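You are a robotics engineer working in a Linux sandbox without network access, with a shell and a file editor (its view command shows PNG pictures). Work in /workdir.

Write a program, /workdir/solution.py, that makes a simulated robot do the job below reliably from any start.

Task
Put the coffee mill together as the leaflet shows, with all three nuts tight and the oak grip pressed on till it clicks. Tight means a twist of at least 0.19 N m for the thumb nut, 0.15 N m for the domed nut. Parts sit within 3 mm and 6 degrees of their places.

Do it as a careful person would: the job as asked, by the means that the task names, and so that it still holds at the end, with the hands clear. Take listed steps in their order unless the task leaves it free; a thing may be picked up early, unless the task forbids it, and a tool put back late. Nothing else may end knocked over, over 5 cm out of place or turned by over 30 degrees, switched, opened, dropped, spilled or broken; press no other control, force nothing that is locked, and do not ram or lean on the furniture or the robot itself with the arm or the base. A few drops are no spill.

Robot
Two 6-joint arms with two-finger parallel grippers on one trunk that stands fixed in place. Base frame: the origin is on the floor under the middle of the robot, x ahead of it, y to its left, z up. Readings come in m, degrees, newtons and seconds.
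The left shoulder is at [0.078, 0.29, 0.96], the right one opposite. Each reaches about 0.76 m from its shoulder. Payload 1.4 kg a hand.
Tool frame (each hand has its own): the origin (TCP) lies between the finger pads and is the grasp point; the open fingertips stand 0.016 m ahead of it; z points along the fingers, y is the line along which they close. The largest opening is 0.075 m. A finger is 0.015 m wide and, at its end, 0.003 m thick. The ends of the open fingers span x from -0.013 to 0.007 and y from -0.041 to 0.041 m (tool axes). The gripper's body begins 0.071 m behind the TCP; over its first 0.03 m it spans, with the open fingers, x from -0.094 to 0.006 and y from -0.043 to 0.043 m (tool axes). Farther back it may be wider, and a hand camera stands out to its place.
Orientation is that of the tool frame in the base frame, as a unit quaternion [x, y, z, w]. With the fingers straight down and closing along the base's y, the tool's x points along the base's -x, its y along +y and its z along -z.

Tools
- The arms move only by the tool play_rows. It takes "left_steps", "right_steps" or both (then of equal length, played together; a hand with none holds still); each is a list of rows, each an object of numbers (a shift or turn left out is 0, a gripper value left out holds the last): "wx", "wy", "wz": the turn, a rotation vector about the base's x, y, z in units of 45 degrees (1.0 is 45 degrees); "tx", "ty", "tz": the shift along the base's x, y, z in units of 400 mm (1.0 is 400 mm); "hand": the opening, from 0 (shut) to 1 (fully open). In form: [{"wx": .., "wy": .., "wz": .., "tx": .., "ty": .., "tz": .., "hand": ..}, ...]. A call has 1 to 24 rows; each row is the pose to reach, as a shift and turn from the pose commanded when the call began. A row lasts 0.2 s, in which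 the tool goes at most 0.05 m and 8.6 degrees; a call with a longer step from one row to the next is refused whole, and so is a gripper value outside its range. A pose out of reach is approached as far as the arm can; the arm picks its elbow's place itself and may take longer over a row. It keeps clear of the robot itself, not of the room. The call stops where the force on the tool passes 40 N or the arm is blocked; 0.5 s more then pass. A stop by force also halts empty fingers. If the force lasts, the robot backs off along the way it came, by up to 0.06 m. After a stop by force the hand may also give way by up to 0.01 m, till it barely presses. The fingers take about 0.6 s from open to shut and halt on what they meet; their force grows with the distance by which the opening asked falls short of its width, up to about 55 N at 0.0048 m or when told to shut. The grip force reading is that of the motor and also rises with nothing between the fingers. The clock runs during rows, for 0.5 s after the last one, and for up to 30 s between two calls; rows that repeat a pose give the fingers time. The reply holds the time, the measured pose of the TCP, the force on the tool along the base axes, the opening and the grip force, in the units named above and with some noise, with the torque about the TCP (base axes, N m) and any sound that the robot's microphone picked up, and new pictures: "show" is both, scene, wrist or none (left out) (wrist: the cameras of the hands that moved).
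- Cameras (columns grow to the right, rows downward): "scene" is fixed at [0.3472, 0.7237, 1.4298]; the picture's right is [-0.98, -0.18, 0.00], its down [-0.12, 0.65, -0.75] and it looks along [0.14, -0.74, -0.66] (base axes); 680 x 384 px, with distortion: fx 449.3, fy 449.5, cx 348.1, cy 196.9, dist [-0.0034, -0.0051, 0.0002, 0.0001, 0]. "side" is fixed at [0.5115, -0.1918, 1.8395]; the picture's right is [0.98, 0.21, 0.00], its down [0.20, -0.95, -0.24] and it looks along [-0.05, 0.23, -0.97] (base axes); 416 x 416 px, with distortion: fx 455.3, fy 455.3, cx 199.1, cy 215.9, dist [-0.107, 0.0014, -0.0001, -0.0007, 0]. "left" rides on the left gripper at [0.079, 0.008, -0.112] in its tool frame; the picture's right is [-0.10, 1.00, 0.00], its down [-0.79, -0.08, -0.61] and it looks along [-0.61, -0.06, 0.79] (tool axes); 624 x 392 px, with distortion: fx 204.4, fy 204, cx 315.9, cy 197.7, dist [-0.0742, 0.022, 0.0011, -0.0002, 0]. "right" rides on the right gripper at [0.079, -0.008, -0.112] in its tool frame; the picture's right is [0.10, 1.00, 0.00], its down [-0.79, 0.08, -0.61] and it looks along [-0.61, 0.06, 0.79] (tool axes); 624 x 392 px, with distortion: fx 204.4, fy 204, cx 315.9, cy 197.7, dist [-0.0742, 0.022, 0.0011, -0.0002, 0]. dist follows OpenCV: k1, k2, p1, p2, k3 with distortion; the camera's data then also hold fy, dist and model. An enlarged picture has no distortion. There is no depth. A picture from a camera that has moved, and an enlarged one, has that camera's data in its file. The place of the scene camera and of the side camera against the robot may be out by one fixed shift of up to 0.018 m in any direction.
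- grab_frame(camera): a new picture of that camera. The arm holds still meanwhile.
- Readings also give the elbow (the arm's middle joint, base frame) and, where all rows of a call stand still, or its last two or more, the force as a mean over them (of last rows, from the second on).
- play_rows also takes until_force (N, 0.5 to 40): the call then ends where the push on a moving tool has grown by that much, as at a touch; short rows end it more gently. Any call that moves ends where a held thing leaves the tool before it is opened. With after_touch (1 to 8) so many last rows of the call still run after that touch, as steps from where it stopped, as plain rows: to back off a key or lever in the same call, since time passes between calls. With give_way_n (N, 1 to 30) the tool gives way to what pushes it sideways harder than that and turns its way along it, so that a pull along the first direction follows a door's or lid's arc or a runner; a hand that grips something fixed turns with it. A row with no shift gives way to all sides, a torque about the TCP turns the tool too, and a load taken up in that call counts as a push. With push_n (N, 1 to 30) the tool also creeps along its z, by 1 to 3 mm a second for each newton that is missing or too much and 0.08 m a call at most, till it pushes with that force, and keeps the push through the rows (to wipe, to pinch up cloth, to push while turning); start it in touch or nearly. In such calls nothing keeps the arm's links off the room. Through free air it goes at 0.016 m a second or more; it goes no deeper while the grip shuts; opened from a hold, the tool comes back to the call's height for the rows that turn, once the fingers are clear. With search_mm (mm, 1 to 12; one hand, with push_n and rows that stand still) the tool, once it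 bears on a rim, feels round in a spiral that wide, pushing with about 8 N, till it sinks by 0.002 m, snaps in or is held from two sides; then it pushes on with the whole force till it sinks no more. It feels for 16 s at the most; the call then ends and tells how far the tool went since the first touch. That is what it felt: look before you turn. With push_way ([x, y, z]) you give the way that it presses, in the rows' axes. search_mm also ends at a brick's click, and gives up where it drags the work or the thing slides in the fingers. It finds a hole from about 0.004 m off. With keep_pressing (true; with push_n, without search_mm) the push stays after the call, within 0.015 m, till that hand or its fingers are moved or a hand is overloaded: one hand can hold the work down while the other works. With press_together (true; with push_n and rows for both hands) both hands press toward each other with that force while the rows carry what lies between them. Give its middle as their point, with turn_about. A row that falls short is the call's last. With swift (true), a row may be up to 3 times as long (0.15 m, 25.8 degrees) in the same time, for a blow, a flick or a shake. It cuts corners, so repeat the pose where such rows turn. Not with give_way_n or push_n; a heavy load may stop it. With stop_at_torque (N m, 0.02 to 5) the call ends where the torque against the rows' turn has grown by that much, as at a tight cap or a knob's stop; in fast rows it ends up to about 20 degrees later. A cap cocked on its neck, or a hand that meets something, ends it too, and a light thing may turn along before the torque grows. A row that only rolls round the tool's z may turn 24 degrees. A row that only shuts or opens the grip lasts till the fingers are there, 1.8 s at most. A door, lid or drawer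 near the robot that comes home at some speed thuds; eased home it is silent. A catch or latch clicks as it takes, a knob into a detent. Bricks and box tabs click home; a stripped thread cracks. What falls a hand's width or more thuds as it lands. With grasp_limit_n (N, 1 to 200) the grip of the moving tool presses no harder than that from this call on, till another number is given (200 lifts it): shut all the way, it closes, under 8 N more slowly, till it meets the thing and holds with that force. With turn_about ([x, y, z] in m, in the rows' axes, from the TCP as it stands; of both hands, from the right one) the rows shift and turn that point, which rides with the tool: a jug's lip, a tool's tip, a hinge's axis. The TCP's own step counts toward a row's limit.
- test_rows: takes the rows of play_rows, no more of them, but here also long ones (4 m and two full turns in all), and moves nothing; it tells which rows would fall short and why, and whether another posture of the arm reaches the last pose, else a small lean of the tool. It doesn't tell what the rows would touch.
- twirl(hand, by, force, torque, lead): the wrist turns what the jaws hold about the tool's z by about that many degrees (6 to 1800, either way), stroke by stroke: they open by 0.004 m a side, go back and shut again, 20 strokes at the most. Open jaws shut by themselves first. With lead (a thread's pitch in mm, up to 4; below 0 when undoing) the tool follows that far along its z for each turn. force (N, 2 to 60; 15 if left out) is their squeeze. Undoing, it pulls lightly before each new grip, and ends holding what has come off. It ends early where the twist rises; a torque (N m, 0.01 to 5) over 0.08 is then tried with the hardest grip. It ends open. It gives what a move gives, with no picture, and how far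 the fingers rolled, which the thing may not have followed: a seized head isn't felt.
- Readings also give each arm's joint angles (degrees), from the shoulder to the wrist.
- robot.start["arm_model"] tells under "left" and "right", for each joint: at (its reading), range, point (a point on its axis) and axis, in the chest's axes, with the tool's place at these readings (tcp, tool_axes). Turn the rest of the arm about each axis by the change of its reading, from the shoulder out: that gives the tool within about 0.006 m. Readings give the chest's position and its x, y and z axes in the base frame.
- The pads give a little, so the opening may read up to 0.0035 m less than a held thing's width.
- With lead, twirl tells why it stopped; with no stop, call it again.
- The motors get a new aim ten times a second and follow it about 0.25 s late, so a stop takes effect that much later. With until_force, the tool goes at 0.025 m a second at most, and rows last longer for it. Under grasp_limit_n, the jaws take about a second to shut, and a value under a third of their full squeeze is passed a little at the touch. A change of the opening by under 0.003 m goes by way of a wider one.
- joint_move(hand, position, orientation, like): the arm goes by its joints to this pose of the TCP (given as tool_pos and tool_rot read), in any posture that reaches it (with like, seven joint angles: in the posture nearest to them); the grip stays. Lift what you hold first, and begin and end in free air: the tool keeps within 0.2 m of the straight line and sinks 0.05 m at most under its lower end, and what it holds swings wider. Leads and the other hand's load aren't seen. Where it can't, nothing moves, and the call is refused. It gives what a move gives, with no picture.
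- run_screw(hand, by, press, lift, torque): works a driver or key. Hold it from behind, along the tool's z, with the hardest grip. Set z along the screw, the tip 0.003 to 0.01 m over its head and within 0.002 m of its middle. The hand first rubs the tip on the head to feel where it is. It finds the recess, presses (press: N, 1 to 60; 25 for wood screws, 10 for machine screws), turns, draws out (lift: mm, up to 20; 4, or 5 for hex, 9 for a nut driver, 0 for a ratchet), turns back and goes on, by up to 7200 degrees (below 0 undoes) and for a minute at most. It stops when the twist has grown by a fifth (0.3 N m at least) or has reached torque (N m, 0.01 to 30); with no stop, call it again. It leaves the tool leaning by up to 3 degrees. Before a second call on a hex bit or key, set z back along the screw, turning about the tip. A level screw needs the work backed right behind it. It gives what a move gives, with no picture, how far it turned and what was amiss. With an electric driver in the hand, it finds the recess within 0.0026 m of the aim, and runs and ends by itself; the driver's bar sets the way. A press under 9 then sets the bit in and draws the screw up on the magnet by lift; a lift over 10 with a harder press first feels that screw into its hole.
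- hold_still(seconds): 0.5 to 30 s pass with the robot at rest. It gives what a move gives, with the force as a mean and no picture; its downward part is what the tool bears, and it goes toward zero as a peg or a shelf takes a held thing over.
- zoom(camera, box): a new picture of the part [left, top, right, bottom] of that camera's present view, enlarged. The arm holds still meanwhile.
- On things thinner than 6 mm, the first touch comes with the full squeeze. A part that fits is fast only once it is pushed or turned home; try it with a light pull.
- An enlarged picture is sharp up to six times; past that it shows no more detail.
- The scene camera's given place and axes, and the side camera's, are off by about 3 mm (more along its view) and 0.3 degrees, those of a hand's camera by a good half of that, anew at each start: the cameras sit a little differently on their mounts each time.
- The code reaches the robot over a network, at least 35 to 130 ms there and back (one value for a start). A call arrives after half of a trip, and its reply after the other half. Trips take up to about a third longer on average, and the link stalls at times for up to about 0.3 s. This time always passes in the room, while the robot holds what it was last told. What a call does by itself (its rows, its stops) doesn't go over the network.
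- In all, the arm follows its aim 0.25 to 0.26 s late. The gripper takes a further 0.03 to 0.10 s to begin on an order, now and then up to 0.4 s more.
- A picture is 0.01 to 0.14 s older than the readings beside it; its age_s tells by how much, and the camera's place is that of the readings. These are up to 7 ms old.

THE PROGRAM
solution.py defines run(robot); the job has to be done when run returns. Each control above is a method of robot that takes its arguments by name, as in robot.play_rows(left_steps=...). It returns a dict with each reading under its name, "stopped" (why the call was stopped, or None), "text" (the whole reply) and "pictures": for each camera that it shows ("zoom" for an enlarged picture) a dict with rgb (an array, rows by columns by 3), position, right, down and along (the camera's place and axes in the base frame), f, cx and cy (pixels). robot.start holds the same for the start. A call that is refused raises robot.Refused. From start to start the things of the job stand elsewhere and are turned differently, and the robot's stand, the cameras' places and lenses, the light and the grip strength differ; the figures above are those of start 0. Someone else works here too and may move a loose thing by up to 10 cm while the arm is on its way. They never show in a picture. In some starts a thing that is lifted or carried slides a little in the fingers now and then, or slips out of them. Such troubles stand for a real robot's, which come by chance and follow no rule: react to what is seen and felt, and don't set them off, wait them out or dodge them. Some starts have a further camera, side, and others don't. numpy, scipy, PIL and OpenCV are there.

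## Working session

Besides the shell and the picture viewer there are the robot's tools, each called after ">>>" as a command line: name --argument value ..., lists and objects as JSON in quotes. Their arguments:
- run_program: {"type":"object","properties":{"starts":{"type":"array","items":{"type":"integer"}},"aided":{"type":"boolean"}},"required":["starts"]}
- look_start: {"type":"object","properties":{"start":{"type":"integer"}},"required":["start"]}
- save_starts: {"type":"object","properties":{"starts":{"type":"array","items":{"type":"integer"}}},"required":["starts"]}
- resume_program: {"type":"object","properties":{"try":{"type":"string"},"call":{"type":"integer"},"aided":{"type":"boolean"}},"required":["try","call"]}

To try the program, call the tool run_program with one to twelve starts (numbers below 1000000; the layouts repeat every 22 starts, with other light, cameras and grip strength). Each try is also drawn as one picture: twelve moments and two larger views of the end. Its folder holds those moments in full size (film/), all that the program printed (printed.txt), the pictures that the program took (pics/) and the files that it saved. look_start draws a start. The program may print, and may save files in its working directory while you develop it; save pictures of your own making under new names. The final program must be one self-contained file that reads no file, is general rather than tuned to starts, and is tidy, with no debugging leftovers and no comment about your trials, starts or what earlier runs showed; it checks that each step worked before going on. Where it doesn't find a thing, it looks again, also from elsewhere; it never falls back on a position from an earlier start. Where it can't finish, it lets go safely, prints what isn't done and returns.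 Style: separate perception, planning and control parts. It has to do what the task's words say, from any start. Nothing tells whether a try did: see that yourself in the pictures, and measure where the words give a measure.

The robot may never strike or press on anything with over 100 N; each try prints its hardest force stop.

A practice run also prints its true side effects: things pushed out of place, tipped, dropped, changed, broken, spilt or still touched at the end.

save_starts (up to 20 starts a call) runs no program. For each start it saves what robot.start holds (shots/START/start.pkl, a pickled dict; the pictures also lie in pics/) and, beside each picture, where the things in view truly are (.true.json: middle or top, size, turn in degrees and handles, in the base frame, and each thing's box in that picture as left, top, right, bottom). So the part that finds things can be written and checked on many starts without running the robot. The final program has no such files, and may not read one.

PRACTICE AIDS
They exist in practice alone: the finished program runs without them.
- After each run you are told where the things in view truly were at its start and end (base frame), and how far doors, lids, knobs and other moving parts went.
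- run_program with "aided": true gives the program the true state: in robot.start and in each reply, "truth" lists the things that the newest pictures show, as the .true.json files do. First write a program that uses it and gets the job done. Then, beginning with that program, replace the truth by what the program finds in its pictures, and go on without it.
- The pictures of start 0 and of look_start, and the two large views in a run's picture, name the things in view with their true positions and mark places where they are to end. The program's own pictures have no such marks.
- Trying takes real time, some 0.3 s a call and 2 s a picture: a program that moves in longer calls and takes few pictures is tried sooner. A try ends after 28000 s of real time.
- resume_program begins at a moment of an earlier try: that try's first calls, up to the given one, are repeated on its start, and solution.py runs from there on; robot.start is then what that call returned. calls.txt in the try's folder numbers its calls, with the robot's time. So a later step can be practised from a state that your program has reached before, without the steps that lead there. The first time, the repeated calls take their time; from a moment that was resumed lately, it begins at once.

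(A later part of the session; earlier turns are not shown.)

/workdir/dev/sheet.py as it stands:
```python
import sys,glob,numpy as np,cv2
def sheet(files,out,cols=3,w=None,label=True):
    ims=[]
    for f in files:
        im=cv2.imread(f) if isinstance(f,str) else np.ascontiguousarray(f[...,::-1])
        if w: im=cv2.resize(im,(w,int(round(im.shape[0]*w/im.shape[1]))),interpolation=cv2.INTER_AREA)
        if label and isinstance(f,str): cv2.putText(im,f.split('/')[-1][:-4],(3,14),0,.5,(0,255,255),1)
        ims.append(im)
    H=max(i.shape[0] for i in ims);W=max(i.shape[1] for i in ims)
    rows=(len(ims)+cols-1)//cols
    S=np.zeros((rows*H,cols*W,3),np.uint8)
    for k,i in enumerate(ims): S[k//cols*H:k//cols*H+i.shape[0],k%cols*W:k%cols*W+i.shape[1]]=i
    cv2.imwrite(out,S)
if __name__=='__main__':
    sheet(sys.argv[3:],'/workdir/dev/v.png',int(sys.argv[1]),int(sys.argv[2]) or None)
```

```bash
cd /workdir; sed -n '640,870p' runs/041_start154/log.txt | cut -c1-170 | sed 's/  */ /g' | grep -v "^[0-9]* fit\|colour" | head -230
```

```text
804 see box q0.78 n735 d [ 1.1 1.1 0.2 -0.1 -0.1 0.1]
804 miss [ 0.92 0.63 1.39 -0.2 -0.33 0.06]
805 miss [ 0.46 -0.57 2.68 -0.79 -0.23 0.08]
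806 miss [ 0.1 0.72 2.6 -0.38 -0.2 -0.23]
807 miss [-0.04 -0.47 2.76 -0.69 -0.13 0.01]
808 gate -8.0 at [-0.35 -1.31]: t1136 short [ 1.2 0.1 0.2 -0.1 -0.3 0.1] F [ 0. -1. -2.] open 18.8 
809 home -0.6: t1138 short [ 1.4 -0.1 -2.3 0.1 -0.1 0. ] F [ 1. -1. 2.] open 18.8 
812 see box q0.78 n776 d [-0.9 -0.8 -0.9 0.1 0.2 -0.1]
813 see crank q0.86 n136 d [ 0.1 -0.4 -0.3 0.1 8.9 -0. ]
814 see box q0.81 n767 d [ 1.8 0.8 0.9 0.1 -0.3 0.1]
814 see both q0.84 n282 d [-1.7 0.1 1.5 -0.2 -0.1 0. ]
814 SEATED crank [ 0.43 -1.53 1.21 -8.78 -0.72 0. ]
814 CHECKPOINT 814 done 15 cpu 167 wall 2774
814 MOVE domed nut 1.09 left [ 0.45 -0.11 0.74] lean 29.96
815 travel: t1146 short [0. 0. 0. 0. 0. 0.] F [ 0. 1. -2.] open 75.0 
816 travel: t1148 short [0. 0. 0. 0. 0. 0.] F [-0. 1. 0.] open 36.7 
817 see domed nut q0.67 n74 d [-1.6 1.3 0.3 -0.2 0.3 0. ]
819 see domed nut q0.58 n73 d [ 1.4 1.1 -0.5 0.6 0.2 -0.1]
821 off [-0.2 0.67 -1.13]
822 grip: t1154 short [-0.2 0.9 -1.4 0. 0.2 0. ] F [ 1. -1. -1.] open 24.4 
823 SLIPPED: t1156 short [-0.4 -1.3 3.7 -0.3 -0.1 -0.1] F [-2. 1. 0.] open 0.0 stopped in row 6 (left hand): the held thing left the tool; the commanded pose is now 
823 TROUBLE the domed nut is not where it was 
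823 CHECKPOINT 823 done 15 cpu 167 wall 2792
824 travel: t1160 short [0. 0. 0. 0. 0. 0.] F [-1. 0. -1.] open 75.0 
828 travel: t1165 short [0. 0. 0. 0. 0. 0.] F [1. 0. 1.] open 75.0 
829 travel: t1170 short [0. 0. 0. 0. 0. 0.] F [-1. 0. -1.] open 75.0 
833 travel: t1174 short [0. 0. 0. 0. 0. 0.] F [1. 1. 1.] open 75.0 
837 travel: t1178 short [0. 0. 0. 0. 0. 0.] F [-0. 0. -2.] open 75.0 
840 novel [ 0.45 -0.1 0.75] [(0.46, 0), (0.46, 3), (0.35, 90), (0.41, 68), (0.43, 180), (0.43, 160)]
840 novel [0.83 0.41 0.75] [(0.48, 0), (0.48, 14), (0.48, 90), (0.49, 104), (0.47, 180), (0.48, 153)]
840 novel [0.73 0.26 0.84] [(-0.01, 0), (0.0, 56), (-0.0, 90), (0.0, 56), (-0.0, 180), (-0.0, 130)]
840 SEARCH ['domed nut'] [ 0.45 -0.1 0.45 -0.1 ] 4 [('domed nut', array([ 0.45, -0.1 , 0.75]), 0.84, 0)]
840 MOVE domed nut 1.09 left [ 0.45 -0.1 0.74] lean 29.96
841 travel: t1187 short [0. 0. 0. 0. 0. 0.] F [1. 0. 2.] open 75.0 
843 travel: t1193 short [0. 0. 0. 0. 0. 0.] F [ 0. -1. -0.] open 36.4 
844 see domed nut q0.56 n73 d [-0.6 1. -1.6 0.3 0.1 0.1]
846 see domed nut q0.55 n71 d [-0.1 0.1 0.5 0.3 0.4 0. ]
848 off [0.9 0.28 0.67]
849 grip: t1199 short [ 0.3 -0.2 -0.3 -0. 0. 0. ] F [ 1. -2. -1.] open 24.4 
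850 lift: t1200 short [0. 0. 0. 0. 0. 0.] F [-1. -0. -1.] open 23.5 
851 see domed nut q0.72 n59 d [ 0.6 -0.8 1.3 -1. -0.5 -0. ]
852 travel: t1204 short [0. 0. 0. 0. 0. 0.] F [ 2. -0. -1.] open 23.5 
853 see box q0.81 n811 d [ 1.3 1.2 0.4 -0.1 -0.1 0.1]
854 see domed nut q0.74 n58 d [-0.1 0. 0.1 -0. -0.3 0. ]
855 travel: t1209 short [0. 0. 0. 0. 0. 0.] F [1. 0. 1.] open 75.0 
856 see box q0.84 n901 d [-1.7 0.5 -0.5 0.2 -0.1 0.2]
856 see both q0.59 n86 d [-0.7 0.1 -0.1 -0.7 -0.6 -0. ]
859 see box q0.81 n819 d [-0.5 0.4 -0.4 0.1 0.1 -0.1]
859 miss [ 0.25 -0.37 -0.54 -0.12 -0.26 -0.12]
860 gate -4.9 at [1.22 1.33]: t1214 short [-1.4 1.5 -3.1 0.4 0.3 0.1] F [-1. -0. 3.] open 23.5 
861 home 1.1: t1215 short [-1.4 1.8 -4.1 0.5 0.5 0.2] F [ 1. -0. 3.] open 23.5 
864 see box q0.80 n872 d [-0.6 -1.7 0.3 0. -0. -0.1]
865 see domed nut q0.74 n72 d [ 1.7 -1.2 1.1 -0.1 0.1 -0. ]
866 see box q0.84 n881 d [ 0.3 1.9 -0.4 0.1 -0.2 0.3]
866 see both q0.75 n128 d [-0.3 0.1 -0.2 0.4 0.2 -0. ]
866 SEATED domed nut [ 0.95 1.49 5.93 -0.3 0.25 -0. ]
866 CHECKPOINT 866 done 15 cpu 173 wall 2893
866 HOVER left [ 77.09 -122.91]
867 travel: t1222 short [0. 0. 0. 0. 0. 0.] F [ 1. 2. -0.] open 75.0 
868 travel: t1226 short [0. 0. 0. 0. 0. 0.] F [ 2. -1. 1.] open 35.6 
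869 see box q0.81 n926 d [-0.1 -0.3 0.3 -0.1 0.1 0.3]
871 see box q0.83 n914 d [-0.1 -2. 0.3 -0.1 -0.1 -0.3]
871 see crank q0.82 n124 d [ 0.3 0.2 -1.2 0.5 0.5 -1.2]
871 BRACE 0.16 [0.36 0.08 0.93] [ 0.6 0.76 -0.24] [ 0.61 -0.63 -0.49] [ 77.09 -122.91]
874 travel: t1240 short [0. 0. 0. 0. 0. 0.] F [0. 0. 0.] open 0.0 
875 see box q0.79 n933 d [ 1.3 3.1 -0.6 0.4 -0.1 0.1]
876 braced: t1242 short [0. 0. 0. 0. 0. 0.] F [0. 0. 2.] open 0.0 
879 see box q0.80 n899 d [0.6 2.1 0.1 0. 0. 0.3]
879 see domed nut q0.79 n73 d [ 0.2 -0.1 -0.3 0. 0. -0. ]
882 wound 201.6 twist 0.01: t1253 short [ 1.3 0.4 -0.2 -0.2 -0.6 -0.6] F [ 1. -0. 1.] open 24.2 
885 see box q0.68 n913 d [-0.1 -0.3 0.1 -0. -0. -0. ]
885 see domed nut q0.68 n73 d [-0.7 0.2 -2.7 -0. -0.1 -0. ]
888 wound 198.9 twist 0.02: t1266 short [ 1.1 1.3 -1.1 -0.1 -0.3 -0.3] F [0. 0. 1.] open 23.9 
891 see box q0.67 n911 d [ 0.2 0.2 0. -0. -0.1 -0. ]
891 see domed nut q0.78 n74 d [-0.7 0.3 0.2 -0. -0.1 -0. ]
894 wound 199.1 twist 0.04: t1279 short [ 0.6 1.5 0.6 -0.2 -0.3 -0.1] F [ 1. -0. 0.] open 24.1 
897 see box q0.69 n910 d [-0.1 -0.2 -0.1 -0. -0. 0.1]
897 see domed nut q0.80 n74 d [-0.3 0.2 -0.5 -0. -0.1 -0. ]
900 wound 198.6 twist -0.04: t1292 short [-0.1 1.5 1.9 -0.2 -0.3 0. ] F [ 1. -0. -0.] open 24.2 
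903 see box q0.70 n911 d [-0.1 0.2 0. 0.1 0. -0.1]
903 see domed nut q0.76 n72 d [-0.4 0.1 -1.3 0. -0.1 -0. ]
906 wound 197.4 twist 0.06: t1305 short [-0.1 0.7 0.5 -0.3 -0.2 -0.1] F [ 2. -0. 0.] open 23.9 
909 see box q0.71 n910 d [-0.2 0. -0.1 -0. 0.2 -0. ]
909 see domed nut q0.86 n74 d [ 0. 0. -0. 0. 0. 0.]
912 wound 197.3 twist 0.02: t1318 short [ 0.1 1.4 -0.1 -0.1 -0. -0.6] F [ 0. -1. 1.] open 24.2 
915 see box q0.69 n914 d [ 0.4 -0.1 0.2 0. -0.1 0. ]
915 see domed nut q0.83 n74 d [ 0.1 0. -0.5 -0. 0. 0. ]
918 wound 196.9 twist 0.06: t1331 short [ 0.6 1.7 -0.2 0.1 -0.3 -0.1] F [ 1. -0. 1.] open 23.7 
921 see box q0.70 n910 d [ 0.2 0.4 -0.1 0. -0. 0. ]
921 see domed nut q0.84 n74 d [ 0. 0.1 -0.6 -0. 0. -0. ]
924 wound 196.2 twist 0.04: t1345 short [-0. 2.1 1.1 0.1 -0.3 -0.4] F [ 2. -0. 1.] open 24.4 
927 see box q0.70 n928 d [-0.2 0.1 0.2 -0. 0. -0. ]
927 see domed nut q0.74 n71 d [-0. -0. -1.5 0. 0. 0. ]
930 wound 194.7 twist 0.05: t1358 short [ 1. 2.1 -0.2 -0.1 -0.1 -0.2] F [1. 0. 1.] open 23.5 
933 see box q0.69 n927 d [ 0.1 -0.3 -0.1 -0. 0. -0. ]
933 see domed nut q0.82 n70 d [ 0. 0. 0.2 -0. 0. 0. ]
936 wound 194.9 twist 0.05: t1372 short [ 0.8 1.7 0.7 0. -0.2 -0.3] F [-1. -0. 0.] open 24.4 
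939 see box q0.69 n920 d [ 0.2 0.4 -0. 0.1 -0.1 0. ]
939 see domed nut q0.77 n70 d [ 0.1 0. -0.4 -0. 0. 0. ]
942 STOP: t1382 short [ -0.4 1.6 0.7 -0.7 -0.5 -166.3] F [2. 0. 1.] open 23.5 stopped in row 5 (left hand): the torque grew by the amount asked; the commande
942 wound 194.5 twist 0.02: t1382 short [0. 0. 0. 0. 0. 0.] F [2. 0. 1.] open 23.5 stopped in row 5 (left hand): the torque grew by the amount asked; the commanded pose
945 see box q0.71 n938 d [-0.9 -2.2 0.1 0. 0.1 -0.3]
945 see domed nut q0.75 n70 d [ 0.3 -0.1 -1. 0. 0.1 0. ]
948 twist 0.02 lag -0.61 turned 3.00
949 twist 0.02 lag -0.48 turned 6.00
950 twist -0.01 lag -0.32 turned 9.00
951 twist 0.02 lag -0.55 turned 12.00
952 twist 0.02 lag -0.37 turned 15.00
953 twist 0.04 lag -0.34 turned 18.00
954 twist 0.05 lag -0.43 turned 21.00
955 twist 0.00 lag -0.50 turned 24.00
956 twist 0.05 lag -0.46 turned 27.00
957 twist 0.02 lag -0.58 turned 30.00
958 twist 0.04 lag -0.72 turned 33.00
959 twist 0.14 lag -1.48 turned 36.00
960 twist 0.17 lag -1.93 turned 39.00
961 twist 0.28 lag -2.59 turned 42.00
962 twist 0.30 lag -2.24 turned 43.50
963 twist 0.31 lag -2.75 turned 45.00
966 see box q0.69 n915 d [ 0.5 1. -0.1 -0.1 -0. 0.2]
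966 see domed nut q0.66 n69 d [-0.1 0.1 -0.4 -0. -0. -0. ]
966 TIGHT 193.11
968 travel: t1421 short [0. 0. 0. 0. 0. 0.] F [ 2. -0. -1.] open 0.0 
972 see box q0.75 n937 d [-0.4 0.6 -0.5 0. 0.1 0.2]
972 see crank q0.67 n112 d [ 0.6 -0.5 0.4 -0.7 0.1 -0.2]
972 CHECKPOINT 972 done 16 cpu 184 wall 3450
972 HOVER left [ 77.13 -122.87]
973 travel: t1430 short [0. 0. 0. 0. 0. 0.] F [1. 0. 0.] open 36.1 
974 see box q0.83 n818 d [-0.4 -1.8 0.7 -0. -0.1 -0.3]
975 see box q0.85 n819 d [ 0.2 -0. -0.2 0. -0. -0. ]
975 see crank q0.68 n113 d [ 0.9 -0.7 0.4 -0.4 0.4 -0.4]
975 crank at -28.46
985 see box q0.84 n820 d [ 0.3 2.3 -0.4 0.1 0.1 0.3]
985 see crank q0.88 n37 d [-0.3 0.1 -0.1 0.8 0.5 2.1]
985 crank at 138.18
995 see box q0.71 n995 d [-0.9 -1.9 -0.2 -0.1 0. -0.3]
995 see crank q0.76 n109 d [ 0.4 -0.2 0. 0.6 0.5 -0.2]
995 crank at -0.24
995 MOVE oak grip 0.98 left [0.68 0.22 0.74] lean 39.99
996 travel: t1487 short [0. 0. 0. 0. 0. 0.] F [-2. 0. 1.] open 38.4 
997 see oak grip q0.75 n73 d [-0. 2.5 -1.1 0.2 0. -0. ]
999 see oak grip q0.64 n70 d [ 0.2 1.4 0.7 -0. -0. -0. ]
1001 off [-1.39 0.13 -0.1 ]
1002 grip: t1492 short [-0.1 0.8 1.2 0.1 0.1 0.1] F [-1. -1. 0.] open 25.8 
1003 lift: t1494 short [0. 0. 0. 0. 0. 0.] F [ 0. -0. -0.] open 25.8 
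1004 see oak grip q0.75 n60 d [-0.6 0.2 1.7 0.1 -0.2 0. ]
1005 travel: t1498 short [0. 0. 0. 0. 0. 0.] F [1. 0. 0.] open 25.8 
1006 see box q0.76 n269 d [ 1.4 1.8 -0.5 0.3 -0.2 0.8]
1007 see oak grip q0.71 n61 d [-0.3 0.3 0.3 -0.3 -0.5 0. ]
1008 travel: t1502 short [0. 0. 0. 0. 0. 0.] F [ 1. -1. 1.] open 75.0 
1009 see box q0.82 n811 d [-0.6 2.5 0.5 -0. -0.1 -0.3]
1009 see both q0.56 n90 d [ 0.2 -0.5 -1.4 0.5 0.4 0. ]
1012 see box q0.71 n322 d [-0.3 0.2 -0.2 -0.1 0.1 0.1]
1013 see crank q0.69 n120 d [ 2. -0.1 -1.1 2.9 0.3 0.2]
1014 see box q0.78 n717 d [-0.1 2.3 0.6 0. -0.2 -0.4]
1014 see both q0.68 n209 d [-0.6 0.8 1.2 -0.1 0.7 -0.5]
1014 pin [ 88.03 0.99 214.52]
1014 miss [ 1.09 -0.47 -2.2 -0.08 0.06 0.16]
1015 miss [-0.43 -0.33 -2.77 0.09 0.36 -0.04]
1016 gate -11.3 at [-1.11 -0.22]: t1509 short [ 0.4 -0.7 3.3 -0.2 -0.3 -0. ] F [0. 1. 0.] open 25.8 
1017 home -4.7: t1511 short [ 0.3 -0.8 1.6 -0.1 -0.3 -0.1] F [-0. 0. 1.] open 25.8 
1018 press 194.5: t1512 short [ 0.4 -0.6 2.4 -0.3 -0.4 -0.1] F [-0. 0. 2.] open 25.8 
1019 press 192.6: t1514 short [-0.1 -0.4 1.3 -0.1 -0.2 -0.1] F [ 0. -0. 1.] open 25.8 
1020 press 192.0: t1515 short [-1.8 -0.3 -1.1 -0.1 0.4 -0.3] F [1. 1. 1.] open 25.8 
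1021 press 191.1: t1516 short [-2.9 -0.3 -3.1 -0.1 0.8 -0.3] F [ 0. -0. 3.] open 25.8 ['heard: snap']
1025 see box q0.74 n587 d [-0.6 0.8 1. 0. 0.2 -0.8]
1025 see crank q0.70 n127 d [-0. 0. -0.1 -0. 0.2 0.6]
1026 see box q0.71 n581 d [-0.3 0.6 0.3 0.3 -0. 0.3]
1027 see oak grip q0.28 n57 d [ 0.5 0.5 -2.4 0.2 -0.4 0. ]
1028 see box q0.76 n804 d [ 2. -0. -0.4 -0.3 -0.4 -0.1]
1029 see oak grip q0.76 n67 d [-10.7 -1.1 -4.2 2.4 -0.4 -0. ]
1030 see box q0.77 n805 d [ 2. -0.1 -0.4 -0.3 -0.4 -0.1]
1030 see both q0.82 n132 d [-0.3 0.2 0.1 0.1 -0. -0. ]
1030 SEATED oak grip [ 1.58 -10.92 -4.12 0.26 2.49 0.01]
1030 TROUBLE the oak grip is not in its place 
1030 CHECKPOINT 1030 done 16 cpu 198 wall 3666
1030 HOVER left [ 77.11 -122.89]
1031 travel: t1528 short [0. 0. 0. 0. 0. 0.] F [-1. 0. -0.] open 75.0 
1032 travel: t1532 short [0. 0. 0. 0. 0. 0.] F [ 0. -1. 1.] open 35.7 
1033 see box q0.75 n844 d [ 1.3 -2.4 -0.1 -0.6 -0.3 -0.2]
1034 see box q0.79 n847 d [ 0.1 -0.2 -0.1 -0. -0. 0. ]
1034 see crank q0.56 n109 d [ 0.8 -0.2 0. -0.2 -0.7 -0.7]
1034 crank at 3.29
1034 MOVE oak grip 1.26 left [0.42 0.06 0.93] lean 20.16
1035 travel: t1540 short [0. 0. 0. 0. 0. 0.] F [ 0. 1. -0.] open 38.6 
1036 see oak grip q0.75 n68 d [-0.4 -0.7 0.3 -0.1 0.1 0.3]
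1038 see oak grip q0.74 n65 d [ 0.4 1.1 -0.3 -0. 0.2 0.2]
1039 off [ 0.18 -0.24 1.54]
1040 grip: t1545 short [ 0.2 0.5 -0.3 -0. 0.1 0. ] F [-1. 0. 0.] open 25.6 
1041 lift: t1546 short [0. 0. 0. 0. 0. 0.] F [-2. 1. -5.] open 25.6 
1042 see oak grip q0.84 n68 d [ 0.5 0.4 -0.3 -0.5 -1. 0. ]
1043 travel: t1548 short [0. 0. 0. 0. 0. 0.] F [ 1. -0. 0.] open 25.6 ['heard: pop']
1044 see box q0.72 n730 d [-0.2 1.7 -0.2 0.4 0.1 -0.2]
1045 see oak grip q0.76 n68 d [ 1. -0.6 -0.1 -1.3 -2.1 -0. ]
1046 travel: t1553 short [0. 0. 0. 0. 0. 0.] F [-0. -0. 1.] open 75.0 
1047 see box q0.79 n842 d [-0.2 1.8 -0.5 0.1 -0.2 0.3]
1047 see both q0.75 n100 d [-0.3 0.1 0.4 0.1 0. 0. ]
1050 see box q0.74 n767 d [-0.7 -0.4 -0.4 -0.1 0.1 0. ]
1051 see crank q0.61 n92 d [ 0.8 0.3 -1.5 1. 2.2 3.9]
1052 see box q0.77 n733 d [ 0.7 1.7 0.3 0.1 -0.4 0.2]
1052 see both q0.62 n188 d [ 0.6 -0.3 0.3 1.1 -0.2 0.2]
1052 pin [ 87.47 13.82 214.07]
1052 miss [14.79 -0.63 -1.08 -0.08 0.05 0.17]
1053 miss [-1.16 0.22 -1.88 0.2 0.32 -0.23]
1054 miss [ 0.12 0.08 -2.54 0.17 0.1 -0.05]
1055 gate -5.9 at [-0.14 0.06]: t1562 short [-0.2 -0.1 -2.1 -0.1 0. -0. ] F [ 2. -0. 1.] open 25.6 
1056 home -0.5: t1564 short [ 0.6 -1.1 -2.5 -0.4 0. -0. ] F [ 1. -1. 0.] open 25.6 
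1057 press 198.0: t1565 short [ 0.6 -1.6 -1.1 -0.4 -0.1 -0.1] F [ 1. -1. 1.] open 25.6 
1058 press 195.0: t1567 short [ 0.9 -1.3 -1. -0.5 -0.2 -0. ] F [ 1. -1. 0.] open 25.6 
1059 press 193.7: t1568 short [ 0.8 -1.3 -2.7 -0.4 -0. -0. ] F [ 1. -1. 1.] open 25.6 
1060 press 192.8: t1569 short [ 0.9 -1.4 -4.8 -0.3 0.1 -0. ] F [ 1. -0. 3.] open 25.6 
1061 press 192.4: t1571 short [ 0.4 -1.7 -7.5 -0.3 0.5 -0. ] F [ 2. -1. 3.] open 25.6 ['heard: snap']
1065 see box q0.75 n762 d [-0.1 -0.7 0.4 -0. 0.1 -0. ]
1065 see crank q0.58 n127 d [-0.3 -0.4 0.2 -0.5 0.3 -0. ]
1066 see box q0.73 n771 d [ 0.2 0.2 -0.2 0. -0.1 -0. ]
1067 see oak grip q0.73 n74 d [-4.4 0.1 -4.4 2.7 0.2 -0. ]
1068 see box q0.78 n816 d [ 2.6 1.1 0.5 0.1 -0.5 0.1]
1068 see both q0.79 n139 d [-0.1 0.1 0.2 0. -0.1 -0. ]
1068 SEATED oak grip [ 0.11 -4.52 -4.29 -0.33 2.67 -0.01]
1068 TROUBLE the oak grip is not in its place 
1068 CHECKPOINT 1068 done 16 cpu 207 wall 3781
1068 HOVER left [ 77.1 -122.9]
1069 travel: t1582 short [0. 0. 0. 0. 0. 0.] F [-0. -1. -0.] open 75.0 
```

```bash
cd /workdir; grep -n "SEATED oak\|press [0-9]\|TIGHT\|crank at\|  pin\|pop" runs/041_start1{59,61,64,65,71,62,70,73}/log.txt | sed 's/  */ /g; s/runs.041_start//; s/.log.txt:[0-9]*//; s/: t[0-9]* short.* F / F /' | cut -c1-120; grep -n "GRIP" src/c_parts.py src/g_plan.py
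```

```text
159:707 TIGHT 141.47
159:901 TIGHT 140.85
159:1225 TIGHT 194.60
159:1234 crank at 127.76
159:1244 crank at -10.43
159:1253 crank at -0.88
159:1273 pin [ 86.67 -2.66 216.77]
159:1277 press 198.0 F [0. 0. 0.] open 25.6 
159:1278 press 195.6 F [1. 1. 2.] open 25.6 
159:1279 press 194.5 F [0. 1. 4.] open 25.6 ['heard: snap']
159:1286 SEATED oak grip [-2.07 0.08 -0.93 -0.4 0.43 0.02]
161:615 TIGHT 141.34
161:781 TIGHT 141.05
161:1072 TIGHT 195.41
161:1081 crank at -132.24
161:1091 crank at 27.66
161:1100 crank at 2.47
161:1118 pin [ 88.95 3.77 216.36]
161:1129 press 197.4 F [-0. 1. 0.] open 25.4 
161:1130 press 195.1 F [-0. 0. 2.] open 25.4 
161:1131 press 194.8 F [ 1. -0. 3.] open 25.4 
161:1132 press 194.8 F [0. 0. 3.] open 25.4 
161:1133 press 193.8 F [0. 0. 4.] open 25.4 ['heard: snap']
161:1140 SEATED oak grip [ 0.87 3.17 -1.62 0.78 1.13 -0. ]
161:1147 pin [ 87.9 9.63 228.38]
161:1147 crank at 6.44
161:1160 pin [ 87.43 0.15 229.19]
161:1160 crank at 0.24
164:498 TIGHT 141.26
164:667 TIGHT 140.82
164:972 TIGHT 195.55
164:981 crank at 50.40
164:990 crank at 2.46
164:1010 pin [ 87.29 1.95 216.36]
164:1015 press 197.5 F [-0. 0. -1.] open 26.0 
164:1016 press 195.1 F [-0. -0. -0.] open 26.0 
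164:1017 press 194.8 F [-1. 0. 2.] open 26.0 
164:1018 press 193.8 F [-0. 0. 3.] open 26.0 ['heard: snap']
164:1027 SEATED oak grip [ 3.91 -18.41 -2.2 -0.45 0.73 0. ]
164:1031 crank at 6.86
164:1040 crank at 0.43
164:1049 travel F [ 1. -0. -0.] open 25.5 ['heard: pop']
164:1058 pin [ 88.23 4.61 216.5 ]
164:1063 press 197.8 F [1. 0. 0.] open 25.5 
164:1064 press 195.0 F [ 0. -0. 1.] open 25.5 
164:1065 press 194.1 F [-0. -1. 2.] open 25.5 ['heard: snap']
164:1072 SEATED oak grip [ 1.1 -6.1 -2. -0.29 1.62 0.01]
164:1079 pin [ 88.03 0.96 227.99]
164:1079 crank at 0.59
165:513 TIGHT 141.50
165:684 TIGHT 141.00
165:970 TIGHT 195.75
165:979 crank at 91.50
165:988 crank at -3.36
165:1008 pin [ 85.79 0.93 217.57]
165:1016 pin [ 85.45 1.08 217.57]
165:1021 press 198.0 F [ 0. -1. -0.] open 25.8 
165:1022 press 195.8 F [1. 0. 1.] open 25.8 ['heard: snap']
165:1029 SEATED oak grip [-0.86 -5.01 -0.43 -0.18 -0.25 -0. ]
171:612 TIGHT 142.28
171:750 TIGHT 141.25
171:1088 TIGHT 195.65
171:1098 crank at -133.60
171:1108 crank at 26.12
171:1117 crank at -0.70
171:1138 pin [ 86.65 4.34 217.47]
171:1149 press 198.8 F [ 1. -1. 1.] open 25.7 
171:1150 press 198.1 F [0. 0. 3.] open 25.7 
171:1151 press 197.3 F [ 2. -0. 3.] open 25.7 ['heard: snap']
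171:1158 SEATED oak grip [-2.21 4.53 -0.48 0.69 -0.12 0. ]
171:1165 pin [ 85.4 3.86 229.5 ]
171:1165 crank at 2.44
171:1178 pin [ 85.84 0.65 229.52]
171:1178 crank at 0.38
162:568 TIGHT 141.01
162:691 TIGHT 140.75
162:1026 TIGHT 193.54
162:1035 crank at -78.83
162:1045 crank at 81.64
162:1054 crank at -0.04
162:1073 pin [ 85.24 0.19 218.04]
162:1081 press 197.6 F [-0. -1. -1.] open 25.5 
162:1082 press 196.6 F [ 0. -0. 1.] open 25.5 
162:1083 press 196.3 F [-1. -1. 2.] open 25.5 
162:1084 press 195.4 F [-0. -0. 3.] open 25.5 ['heard: snap']
162:1091 SEATED oak grip [ 3.71 -2.42 -5.09 1.93 0.53 0.03]
162:1095 crank at 2.93
162:1108 travel F [ 2. -1. 1.] open 25.8 ['heard: pop']
162:1117 pin [ 87.19 4.46 218.5 ]
162:1126 press 204.8 F [-0. 0. 8.] open 25.8 
162:1127 press 204.0 F [ 1. -1. 9.] open 25.8 
162:1128 press 203.5 F [ 0. -0. 9.] open 25.8 
162:1129 press 203.2 F [-1. 1. 10.] open 25.8 
162:1130 press 202.6 F [-1. 0. 11.] open 25.8 
162:1131 press 202.1 F [-2. 0. 12.] open 25.8 
162:1132 press 201.4 F [-1. 1. 12.] open 25.8 
162:1133 press 200.8 F [-1. 1. 13.] open 25.8 
162:1196 pin [ 87.19 4.46 218.5 ]
162:1204 press 205.9 F [ 1. -0. 3.] open 25.8 
162:1205 press 205.6 F [0. 1. 4.] open 25.8 
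162:1206 press 205.3 F [1. 0. 4.] open 25.8 
162:1207 press 205.1 F [-0. 0. 4.] open 25.8 
162:1208 press 204.6 F [-1. 0. 6.] open 25.8 
162:1209 press 204.1 F [0. 1. 4.] open 25.8 
162:1210 press 203.7 F [ 0. -0. 5.] open 25.8 
162:1211 press 203.1 F [-0. -0. 5.] open 25.8 
162:1242 crank at 6.57
162:1251 crank at -11.36
162:1260 crank at -6.43
162:1269 crank at 0.82
162:1306 pin [ 87.29 1.24 218.5 ]
162:1310 press 198.0 F [-0. 0. 0.] open 25.8 
162:1311 press 195.7 F [-0. -0. 1.] open 25.8 
162:1312 press 192.6 F [0. 0. 0.] open 25.8 
162:1313 press 192.5 F [ 0. -1. 1.] open 25.8 
162:1314 press 191.9 F [ 0. -0. 2.] open 25.8 
162:1315 press 191.5 F [1. 0. 2.] open 25.8 
162:1316 press 191.0 F [-0. -0. 2.] open 25.8 
162:1317 press 190.4 F [-1. 1. 3.] open 25.8 
162:1325 SEATED oak grip [-0.36 0.15 5.5 0.61 -0.42 -0. ]
162:1329 crank at -3.45
170:614 TIGHT 139.90
170:748 TIGHT 140.66
170:1055 TIGHT 194.80
170:1065 crank at -128.03
170:1075 crank at 32.28
170:1084 crank at -2.13
170:1105 pin [ 86.8 0.71 218.03]
170:1108 press 199.0 F [ 0. -0. 0.] open 25.9 
170:1109 press 196.3 F [ 1. -0. 0.] open 25.9 
170:1110 press 194.8 F [ 0. -1. 1.] open 25.9 ['heard: snap']
170:1117 SEATED oak grip [-1.96 7.85 -0.73 -1.01 1.12 -0.02]
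170:1121 crank at -2.49
170:1132 travel F [ 0. -1. 1.] open 25.8 ['heard: pop']
170:1143 pin [ 87.22 -3.8 218.5 ]
170:1154 press 205.1 F [-0. 0. 4.] open 25.8 
170:1155 press 204.9 F [ 1. -0. 4.] open 25.8 
170:1156 press 204.2 F [ 0. -0. 4.] open 25.8 
170:1157 press 203.7 F [ 1. -1. 6.] open 25.8 
170:1158 press 203.4 F [ 1. -0. 7.] open 25.8 
170:1159 press 196.6 F [ 0. -0. 0.] open 25.8 
170:1160 press 190.6 F [ 0. -0. 1.] open 25.8 
170:1161 press 185.9 F [-0. -0. 1.] open 25.8 
170:1191 crank at 17.19
173:475 TIGHT 140.68
173:655 TIGHT 140.61
173:959 TIGHT 195.30
173:968 crank at 40.16
173:977 crank at -0.26
173:998 pin [ 86.68 -2.07 216.85]
173:1004 press 196.2 F [ 1. -1. 3.] open 25.3 
173:1005 press 195.3 F [-0. 0. 4.] open 25.3 ['heard: snap']
173:1012 SEATED oak grip [-0.42 -7.14 -1.25 0.61 0.74 0. ]
173:1031 crank at 0.25
173:1040 travel F [ 1. -1. 0.] open 25.3 ['heard: pop']
173:1049 pin [ 87.3 0.39 218.5 ]
173:1054 press 204.3 F [-1. -0. 8.] open 25.3 
173:1055 press 203.2 F [-1. 0. 8.] open 25.3 
173:1056 press 202.7 F [-1. -1. 10.] open 25.3 
173:1057 press 202.1 F [-0. -0. 12.] open 25.3 
173:1058 press 201.7 F [-2. -0. 13.] open 25.3 
173:1059 press 201.1 F [-2. -0. 12.] open 25.3 
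173:1060 press 200.3 F [-2. -0. 12.] open 25.3 
173:1061 press 195.4 F [1. 0. 3.] open 25.3 
src/c_parts.py:202:GRIP = Kind("oak grip", Shape().turned([(0, 0, 0), (10.57, 0, 0.7), (12.18, 8.3, 0), (13.5, 16.6, 0), (13.42, 24, 0.7), (13.3, 29.8, 0),
src/c_parts.py:205:KINDS = (BOX, DRAWER, RACK, HOPPER, BRIDGE, CRANK, RING, WHEEL, SPINDLE, GRIP, NUT, COLLAR, DOME, SPRING, SPACER)
src/c_parts.py:211:           SPINDLE: (0.06, -0.10, 4.7), GRIP: (0.27, -0.37, 4.6), NUT: (0.19, -0.68, 4.55), COLLAR: (0.02, -0.04, 5.2),
src/c_parts.py:223:GRIP.may_lie(ON_EDGE, (0, 0, 21), 27)
src/c_parts.py:260:    Seat(GRIP, (PIN, 0, 196), [219], rest=203),
```

```bash
cd /workdir; cat src/c_parts.py
```

```text
from b_shapes import *


# ======================================================================================
# The parts of the mill (mm; each origin lies at the middle of the foot)
# ======================================================================================

TABLE = 0.74
LEDGE, LINTEL, POCKET, LID, STUD_TIP = 13.4, 55.3, 78.2, 87.5, 152.8
STUDS = (-54, 54)
PIN = 87.3


def box_shape():
    shape = Shape().block((-73.8, 73.8), (-77, 73.8), (0, LEDGE), 0.7, 0.5, 0.4).block((-45, 45), (55, 65), (LEDGE, LINTEL))
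    shape.frame((-65, 65), (-65, 65), LID).circle(24.35, LID).circle(4.15, POCKET + 0.7)
    shape.turned([(34.5, LID, 0), (24.35, LID, 0), (24.35, POCKET, 0), (0, POCKET, 0)])
    shape.line([(-45, -65, LEDGE), (-45, -65, LINTEL), (45, -65, LINTEL), (45, -65, LEDGE)], 0.7)
    shape.line([(x, y, LEDGE) for x, y in ((-45, -65), (-65, -65), (-65, 65), (65, 65), (65, -65), (45, -65))], 0.3)
    shape.line([(x, -65.4, z) for x, z in ((-28, 67), (28, 67), (28, 82.1), (-28, 82.1), (-28, 67))])
    for k in (-1, 1):
        shape.block((45 * k, 65 * k), (-65, 65), (LEDGE, LINTEL))
        shape.block((25.3 * k, 65 * k), (-65, 65), (LINTEL, LID)).block((-65, 65), (25.3 * k, 65 * k), (LINTEL, LID))
        for y in (-65, 65):
            shape.line([(65 * k, y, LEDGE), (65 * k, y, LID)], 0.7)
        shape.line([(x, y * k, LID) for x, y in ((-4.5, 24.3), (-4.5, 29.4), (4.5, 29.4), (4.5, 24.3))], 1, 1)
        shape.frame((-10.7, 10.7), (11.6 * k, 17.2 * k), POCKET + 0.7, 1, 2)
    for x in STUDS:
        shape.turned([(2.8, LID, 0), (2.8, 138, 1), (3, 138.1, 0), (3, 151.1, 0), (2, STUD_TIP, 1), (0, STUD_TIP, 0)], (x, 0), 1)
    return shape


def drawer_shape():
    shape = Shape().block((-50, 50), (-7.5, 0), (0, 46), 1, 0.5, 0.5).block((-37.7, 37.7), (0, 115.6), (0, 4.5))
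    shape.block((-37.7, 37.7), (0, 7.1), (0, 40.1)).block((-37.7, 37.7), (109.7, 116.1), (0, 40.1))
    shape.frame((-37.7, 37.7), (7.1, 109.7), 40.1, 0.8).frame((-37.7, 37.7), (7.1, 109.7), 4.5, 0.2)
    shape.line([(-40, 116.2, 40.1), (40, 116.2, 40.1)], 0.7).line([(-40, 117.1, 0), (40, 117.1, 0)], 0.3)
    for k in (-1, 1):
        shape.block((37.7 * k, 44.7 * k), (0, 115.6), (0, 40.1))
        shape.line([(44.7 * k, 0, 40.1), (44.7 * k, 111, 40.1)]).line([(44.7 * k, 0, 0), (44.7 * k, 111, 0)], 0.5)
    knob = Shape().turned([(0, 0, 0), (3.75, 0, 0), (3.75, 7.6, 0)], outline=1)
    knob.turned([(0, 7.6, 0), (8.5, 7.6, 1), (8.5, 18.9, 0.7), (5, 21.8, 0.5), (0, 21.8, 0)], outline=1)
    return shape.attach(knob, Pose(np.array([0, -7.5, 22]) * MM, rot_x(np.pi / 2)))


def ring_shape():
    shape = Shape().turned([(15.95, 0, 0.7), (21.1, 0, 0.2), (24.03, 1.95, 0.3), (24.03, 19.1, 1), (23, 20.1, 0.4),
                            (20.42, 20.1, 1), (15.95, 0, 0)])
    for k in (-1, 1):
        shape.block((-3.95, 3.95), (23.6 * k, 28.7 * k), (2, 8.4))
        for z, weight in ((8.4, 1), (2, 0.5)):
            shape.line([(x, y * k, z) for x, y in ((-3.95, 23.7), (-3.95, 28.7), (3.95, 28.7), (3.95, 23.7))], weight, 1)
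        for x in (-3.95, 3.95):
            shape.line([(x, 28.7 * k, 2), (x, 28.7 * k, 8.4)], 0.7, 1).line([(x, 23.7 * k, 2), (x, 23.7 * k, 8.4)], 0.5, 1)
    return shape


def tube(radius, bore, height, chamfer):
    return Shape().turned([(bore, 0, 0.3), (radius - 0.3, 0, 0.6), (radius, 0.4, 0), (radius, height - chamfer, 0.5),
                           (radius - 0.6, height, 1), (bore, height, 1), (bore, 0, 0)])


def spindle_shape():
    shape = Shape().turned([(0, 0, 0), (2.5, 0, 0), (4.05, 2, 0), (4.05, 15.8, 0), (14.35, 15.8, 0.7), (8.05, 35.6, 0.7), (0, 35.6, 0)], outline=1)
    shape.turned([(6, 35.6, 0.5), (6, 122.2, 0.5), (5.5, 122.7, 0.5), (0, 122.7, 0)], outline=1)
    return with_square(shape)


def with_square(shape):
    shape.block((-3.4, 3.4), (-3.4, 3.4), (122.7, 132.2), 1, 1, 0.5)
    return shape.turned([(2.95, 132.2, 0), (2.95, 143.8, 0), (2, 145, 0.7), (0, 145, 0)], outline=1)


class Grasp:
    """The tool's pose in a part's frame, the width between the fingers, and how little it is liked.

    A rough grasp serves to move a part about the table, but not to fit it."""

    def __init__(self, tool, width, cost=0.0, rough=False):
        self.tool, self.width, self.cost, self.rough = tool, width, cost, rough


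def pinches(tips, width, azimuths=(0,), leans=range(-30, 51, 10), slant=0, cost=0.0, rough=False):
    """Grasps whose fingertips reach down to a point (mm, degrees)."""
    grasps = []
    for azimuth in azimuths:
        R = rot_x(slant * DEG) @ tool_turn(azimuth * DEG)
        for lean in np.array(leans) * DEG:
            pad = np.array(tips) - R[:, 2] * (7 * np.cos(lean) + 6 * abs(np.sin(lean)))
            grasps.append(Grasp(Pose(pad * MM, R @ rot_y(-lean)) @ Pose([0, 0, -10 * MM]), width * MM, cost, rough))
    return grasps


def flat_pinches(low, width):
    """Grasps across a disc; the last one serves to lay it flat when it stands on its edge."""
    return pinches((0, 0, low), width) + pinches((0, 0, low), width, leans=[-40], rough=True)


class Kind:
    """A sort of part. It looks the same in so many turns about its axis, and is held with a squeeze (N).

    Its rests are the usual ways in which it lies on a level plane, the first one on its foot. Its poises are further
    ways, in which it is put down to be turned over. Round its middles (mm) it can be grasped however it lies."""

    ROUND = 24

    def __init__(self, name, shape, grasps=(), turns=ROUND, squeeze=20, count=1, reversible=False, poises=(), middles=()):
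        self.name, self.shape, self.grasps = name, shape, list(grasps)
        self.turns, self.squeeze, self.count, self.middles = turns, squeeze, count, np.reshape(middles, (-1, 3)) * MM
        self.rests, self.poises = [self.resting(np.eye(3))], [self.resting(R) for R in poises]
        self.likes = [upright((0, 0, 0), 2 * np.pi * k / turns) for k in range(turns)]
        if reversible:
            self.likes += [Pose(2 * shape.centre * UP, rot_x(np.pi)) @ like for like in self.likes]

    def alike(self, pose):
        return [pose @ like for like in self.likes]

    def resting(self, R):
        return Pose([*-(R @ self.shape.centre)[:2], -(self.shape.corners @ R[2]).min()], R)

    def may_lie(self, R, point, width, leans=range(-40, 51, 10)):
        """Add a rest, and grasps across it round a point of the part (mm)."""
        rest = self.resting(R)
        x, y, z = rest(np.array(point) * MM) / MM
        self.rests.append(rest)
        self.grasps += [Grasp(rest.inv() @ grasp.tool, grasp.width, 0.3)
                        for grasp in pinches((x, y, max(z - 8, 2.5)), width, ALONG, leans)]

    def settled(self, pose, level=TABLE):
        """The pose nearest to this one in which the part rests on a level."""
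        up = max((rest.R[2] @ like.R for rest in self.rests + self.poises for like in self.likes), key=lambda up: up @ pose.R[2])
        R = pose.R @ Rotation.align_vectors([pose.R[2]], [up])[0].as_matrix()
        return self.resting(R).moved([*pose(self.shape.centre)[:2], level])

    def unrest(self, pose):
        """The angle by which a pose differs from resting."""
        return norm(pose.step_to(self.settled(pose))[3:])

    def upset(self, pose):
        """Whether a part in this pose is off its foot."""
        return min(like.tilt for like in self.alike(pose)) > 5 * DEG


class Thing(Body):
    """A part at a pose. Its merit tells how surely it was recognised; its rivals are other ways in which it may lie there."""

    rivals = ()

    def __init__(self, kind, pose):
        super().__init__(kind.shape, pose)
        self.kind, self.merit = kind, 1.0

    def lies_like(self, other):
        return max(like.R[:, 2] @ other.pose.R[:, 2] for like in self.kind.alike(self.pose)) > 0.92


ALONG, ACROSS = (0, 180), (90, 270)
MILD = range(-20, 31, 10)
ON_EDGE, ON_HEAD = rot_y(90 * DEG), rot_x(np.pi)
BOX = Kind("box", box_shape(), [
    grasp for azimuth in range(0, 360, 90) for k in (-1, 1)
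    for grasp in pinches(rot_z(azimuth * DEG) @ [-3, 43.5 * k, 77], 43, [azimuth], range(-10, 41, 10))], 1, 200)
DRAWER = Kind("drawer", drawer_shape(), (
    pinches((0, -0.2, 27), 14.6, ALONG, MILD) + pinches((0, 113, 22), 7, ALONG, MILD, cost=0.5)
    + pinches((41.2, 45, 22), 7, ACROSS, MILD, cost=0.2) + pinches((-41.2, 45, 22), 7, ACROSS, MILD, cost=0.2)), 1, 200)
RACK = Kind("rack", Shape().block((-74, 74), (-26.5, 26.5), (0, 22), 1, 0.5, 0.7)
            .circle(8, 22, 0.5, (-50, 0)).circle(8, 22, 0.5).circle(8, 22, 0.5, (50, 0)), turns=2)
RACK_HOLES = [Pose(np.array([x, 0, 7]) * MM) for x in (-50, 0, 50)]
RING = Kind("ring burr", ring_shape(), [grasp for azimuth in range(0, 180, 15) for grasp in pinches(
    (0, 0, 12), 47, [azimuth], MILD, cost=0.5 * np.cos(azimuth * DEG) ** 8)]
    + pinches((0, 0, 10), 47, range(0, 180, 15), (40, 50), rough=True), 2, 35,
    poises=[ON_EDGE @ rot_z(a * DEG) for a in (-42, 0, 42)], middles=[(0, 0, 10)])
SPINDLE = Kind("spindle", spindle_shape(), pinches((0, 0, 97), 12, range(0, 90, 15), range(-30, 61, 10)), 4, 200,
               middles=[(0, 0, z) for z in (50, 70, 95)])
SPACER = Kind("spacer", tube(7.45, 3.3, 42.2, 0.5),
              pinches((0, 0, 20), 15) + pinches((0, 0, 29), 15, leans=(54, 57, 60), rough=True)
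              + pinches((-2, 0, 35), 15, leans=(62, 64), cost=0.5, rough=True), count=2, reversible=True, middles=[(0, 0, 21)])
HOPPER = Kind("hopper", Shape().turned([(25.8, 0, 0.5), (28.9, 0, 0.5), (28.9, 10.7, 0.5), (43.05, 41, 1), (39.72, 41, 1),
                                        (21.4, 10.6, 0.7), (25.8, 9, 0), (25.8, 0, 0)]),
              pinches((0, 34.8, 28.6), 4.5, ALONG, range(-30, 41, 10), slant=-28)
              + [Grasp(Pose(R=ON_HEAD) @ grasp.tool, grasp.width, rough=True) for grasp in pinches((0, 0, -9), 57.8, leans=(44, 50, 55))],
              squeeze=200, poises=[rot_y(a * DEG) for a in (71, 84)])
BRIDGE = Kind("bridge", Shape().block((-66, 66), (-12, 12), (0, 11.9), 1, 0.3, 0.7)
              .turned([(6.35, 11.9, 0), (10.55, 11.9, 0.7), (10.55, 16, 1), (6.35, 16, 1), (6.35, 11.9, 0)])
              .circle(3.6, 11.9, 1, (STUDS[0], 0)).circle(3.6, 11.9, 1, (STUDS[1], 0))
              .circle(3.6, 0, 1, (STUDS[0], 0)).circle(3.6, 0, 1, (STUDS[1], 0)).circle(6.35, 0),
              [grasp for x in (0, -18, 18, -40) for grasp in pinches((x, 0, 2.5), 24, cost=(x / 35) ** 2)], 2, 200,
              poises=[ON_EDGE], middles=[(x, 0, 6) for x in (-45, -22, 22, 45)])
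NUT = Kind("thumb nut", tube(11.95, 3.35, 12.05, 1.15), flat_pinches(3, 24.5), count=2, reversible=True, poises=[ON_EDGE], middles=[(0, 0, 6)])
SPRING = Kind("spring", Shape().turned([(7.4, 0, 0), (8.3, 0.4, 0.5), (8.68, 1.3, 0), (8.68, 14.7, 0), (8.3, 15.6, 0), (7.4, 16, 0),
                                        (6.6, 15.6, 0.3), (6.2, 14.7, 0), (6.2, 1.3, 0), (7.4, 0, 0)], outline=1),
              pinches((0, 0, 7), 18), squeeze=15, reversible=True, middles=[(0, 0, 8)])
WHEEL = Kind("grind wheel", tube(20.47, 6.46, 12.1, 0.85), flat_pinches(3, 41), reversible=True, poises=[ON_EDGE], middles=[(0, 0, 6)])
COLLAR = Kind("collar", tube(13.07, 6.47, 10.1, 0.5), flat_pinches(2.5, 26), reversible=True, poises=[ON_EDGE], middles=[(0, 0, 5)])
CRANK = Kind("crank", Shape().block((-11.1, 97), (-9.5, 9.5), (0, 11.5), 1, 0.3, 0.7)
             .frame((-4, 4), (-4, 4), 11.5, 1, 1.5).frame((-4, 4), (-4, 4), 0, 1, 1.5)
             .turned([(4, 11.5, 0.3), (4, 33, 0), (2.65, 34.7, 1), (0, 34.7, 0)], (PIN, 0), 1),
             [grasp for x in (15, 35, 60) for grasp in pinches((x, 0, 2.5), 19, ALONG, cost=((x - 30) / 35) ** 2)], 1, 200,
             poises=[ON_EDGE, ON_EDGE.T], middles=[(x, 0, 6) for x in (10, 40, 65)])
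DOME = Kind("domed nut", Shape().turned([(0, 0, 0), (12.4, 0.3, 0.5), (12.4, 13.5, 0.5), (11.1, 15, 0.7), (10.6, 17, 0), (9.2, 19.8, 0),
                                         (5.6, 22.1, 0), (3, 23, 0), (0, 23.4, 0)], outline=1), pinches((0, 0, 3), 24.8), middles=[(0, 0, 8)])
GRIP = Kind("oak grip", Shape().turned([(0, 0, 0), (10.57, 0, 0.7), (12.18, 8.3, 0), (13.5, 16.6, 0), (13.42, 24, 0.7), (13.3, 29.8, 0),
                                        (10.98, 35.15, 0.7), (0, 36.4, 0)], outline=1), pinches((0, 0, 14), 26.6), squeeze=200,
            middles=[(0, 0, 20)])
KINDS = (BOX, DRAWER, RACK, HOPPER, BRIDGE, CRANK, RING, WHEEL, SPINDLE, GRIP, NUT, COLLAR, DOME, SPRING, SPACER)
KIT = [kind for kind in KINDS for _ in range(kind.count)]

# Colours as tints: the logarithms of red to green, of blue to green and of green.
COLOURS = {BOX: (0.30, -0.20, 4.1), DRAWER: (0.18, -0.25, 4.7), RACK: (0.2, -0.3, 4.9), HOPPER: (0.34, -0.37, 4.1),
           BRIDGE: (0.02, 0.01, 4.1), CRANK: (0, 0, 4.2), RING: (-0.04, -0.05, 4.4), WHEEL: (0.02, 0.01, 4.1),
           SPINDLE: (0.06, -0.10, 4.7), GRIP: (0.27, -0.37, 4.6), NUT: (0.19, -0.68, 4.55), COLLAR: (0.02, -0.04, 5.2),
           DOME: (-0.02, -0.03, 4.8), SPRING: (0.01, -0.02, 4.85), SPACER: (0.12, -0.6, 4.4)}

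# Points on the brass plate and the brass knob, which tell the front from the back.
BRASS = (0.2, -0.6, 4.55)
FRONTS = {BOX: np.array([*product(range(-22, 23, 4), [-66], (71, 78))]) * MM,
          DRAWER: np.array([(8.8 * np.sin(a), y, 22 + 8.8 * np.cos(a)) for a in (-0.8, -0.4, 0, 0.4, 0.8) for y in (-18, -21, -24)]) * MM}
BUSH = np.array([8.6 * heading(a) for a in np.arange(0, 360, 20) * DEG]) * MM

SPACER.may_lie(ON_EDGE, (0, 0, 24), 15)
SPINDLE.may_lie(rot_y(94.5 * DEG), (0, 0, 100), 12)
SPRING.may_lie(ON_EDGE, (0, 0, 10), 18)
GRIP.may_lie(ON_EDGE, (0, 0, 21), 27)
DOME.may_lie(ON_EDGE, (0, 0, 10), 24.8)

# Where a fingertip can hook over the heavy parts to draw them over the table.
HOLDS = {BRIDGE: [(x, 0, 11.9) for x in (-42, -24, 24, 42)], CRANK: [(x, 0, 11.5) for x in (10, 35, 60)]}

SPINDLE_TOP, STUD_PAIR = with_square(Shape()), Shape()
for stud in STUDS:
    STUD_PAIR.turned([(3, LID, 0), (3, STUD_TIP, 0), (0, STUD_TIP, 0)], (stud, 0))
DRAWER_PUSHES = pinches((0, -33, 14), 0, ALONG, range(-20, 41, 10))


class Seat:
    """Where a part belongs in the box's frame (mm).

    Its foot comes down from over everything, finds an opening at each gate, and is let go at rest."""

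    def __init__(self, kind, place, gates=(), over=0, rest=None, play=0.6, twist=0.0):
        self.kind, self.pose = kind, Pose(np.array(place) * MM)
        self.gates, self.over = np.array(gates) * MM, max((over, *gates)) * MM
        self.rest, self.play, self.twist = (rest or place[2]) * MM, play * MM, twist


SHOULDER, SQUARE, SPINDLE_TIP = 184.5, 194, 206.8
SEATS = (
    Seat(DRAWER, (0, -65, LEDGE)),
    Seat(RING, (0, 0, POCKET), [LID], play=0.7),
    Seat(SPINDLE, (0, 0, 61.8), [POCKET], over=98.3),
    *(Seat(SPACER, (x, 0, LID), [STUD_TIP]) for x in STUDS),
    Seat(HOPPER, (0, 0, LID), [98.3], over=SPINDLE_TIP, play=1.0),
    Seat(BRIDGE, (0, 0, 129.6), [SHOULDER, STUD_TIP], over=SPINDLE_TIP),
    *(Seat(NUT, (x, 0, 141.5), [STUD_TIP], rest=147, twist=0.29) for x in STUDS),
    Seat(SPRING, (0, 0, 145.5), [SHOULDER], over=SPINDLE_TIP),
    Seat(WHEEL, (0, 0, 161.5), [SHOULDER], over=SPINDLE_TIP),
    Seat(COLLAR, (0, 0, 173.5), [SHOULDER], over=SPINDLE_TIP),
    Seat(CRANK, (0, 0, SHOULDER), [SPINDLE_TIP, SQUARE]),
    Seat(DOME, (0, 0, 196), [SPINDLE_TIP], rest=201, twist=0.28),
    Seat(GRIP, (PIN, 0, 196), [219], rest=203),
)
```

```bash
cd /workdir; cat dev/tm.py; ls runs/041_start154/t | grep "^0*\(972\|995\|101[34]\|1030\|1025\)"; ls runs/041_start154 | head -30; python dev/tm.py 3 520 041_start154:972,1013,1014,1025,1030
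```

```text
"""sheet of trace pictures from several runs: tm.py cols width 036_start31:428,421 ..."""
import sys,glob;sys.path.insert(0,'/workdir/dev')
from sheet import sheet
fs=[]
for a in sys.argv[3:]:
    r,sel=a.split(':');d=glob.glob(f'/workdir/runs/{r}')[0]
    for n in sel.split(','):
        last=n.endswith('l');g=sorted(glob.glob(f'{d}/t/{int(n.rstrip("l")):04d}_*.jpg'),key=__import__('os').path.getmtime);fs+=g[-1:] if last else g
sheet(fs,'/workdir/dev/v.png',int(sys.argv[1]),int(sys.argv[2]),False)
0972_0.jpg
0972_0.pkl
0972_1.jpg
0972_1.pkl
0995_7.jpg
0995_7.pkl
0995_8.jpg
0995_8.pkl
1013_7.jpg
1013_7.pkl
1014_8.jpg
1014_8.pkl
1014_9.jpg
1014_9.pkl
1025_0.jpg
1025_0.pkl
1025_1.jpg
1025_1.pkl
1030_6.jpg
1030_6.pkl
1030_7.jpg
1030_7.pkl
calls.txt
film
film.png
log.txt
pics
plays.pkl
printed.txt
search_684.pkl
search_840.pkl
solution.py
state_1030.pkl
state_1068.pkl
state_1174.pkl
state_1177.pkl
state_1180.pkl
state_1183.pkl
state_1186.pkl
state_1189.pkl
state_141.pkl
state_175.pkl
state_204.pkl
state_233.pkl
state_261.pkl
state_287.pkl
state_314.pkl
state_363.pkl
state_390.pkl
state_520.pkl
state_551.pkl
state_662.pkl
```

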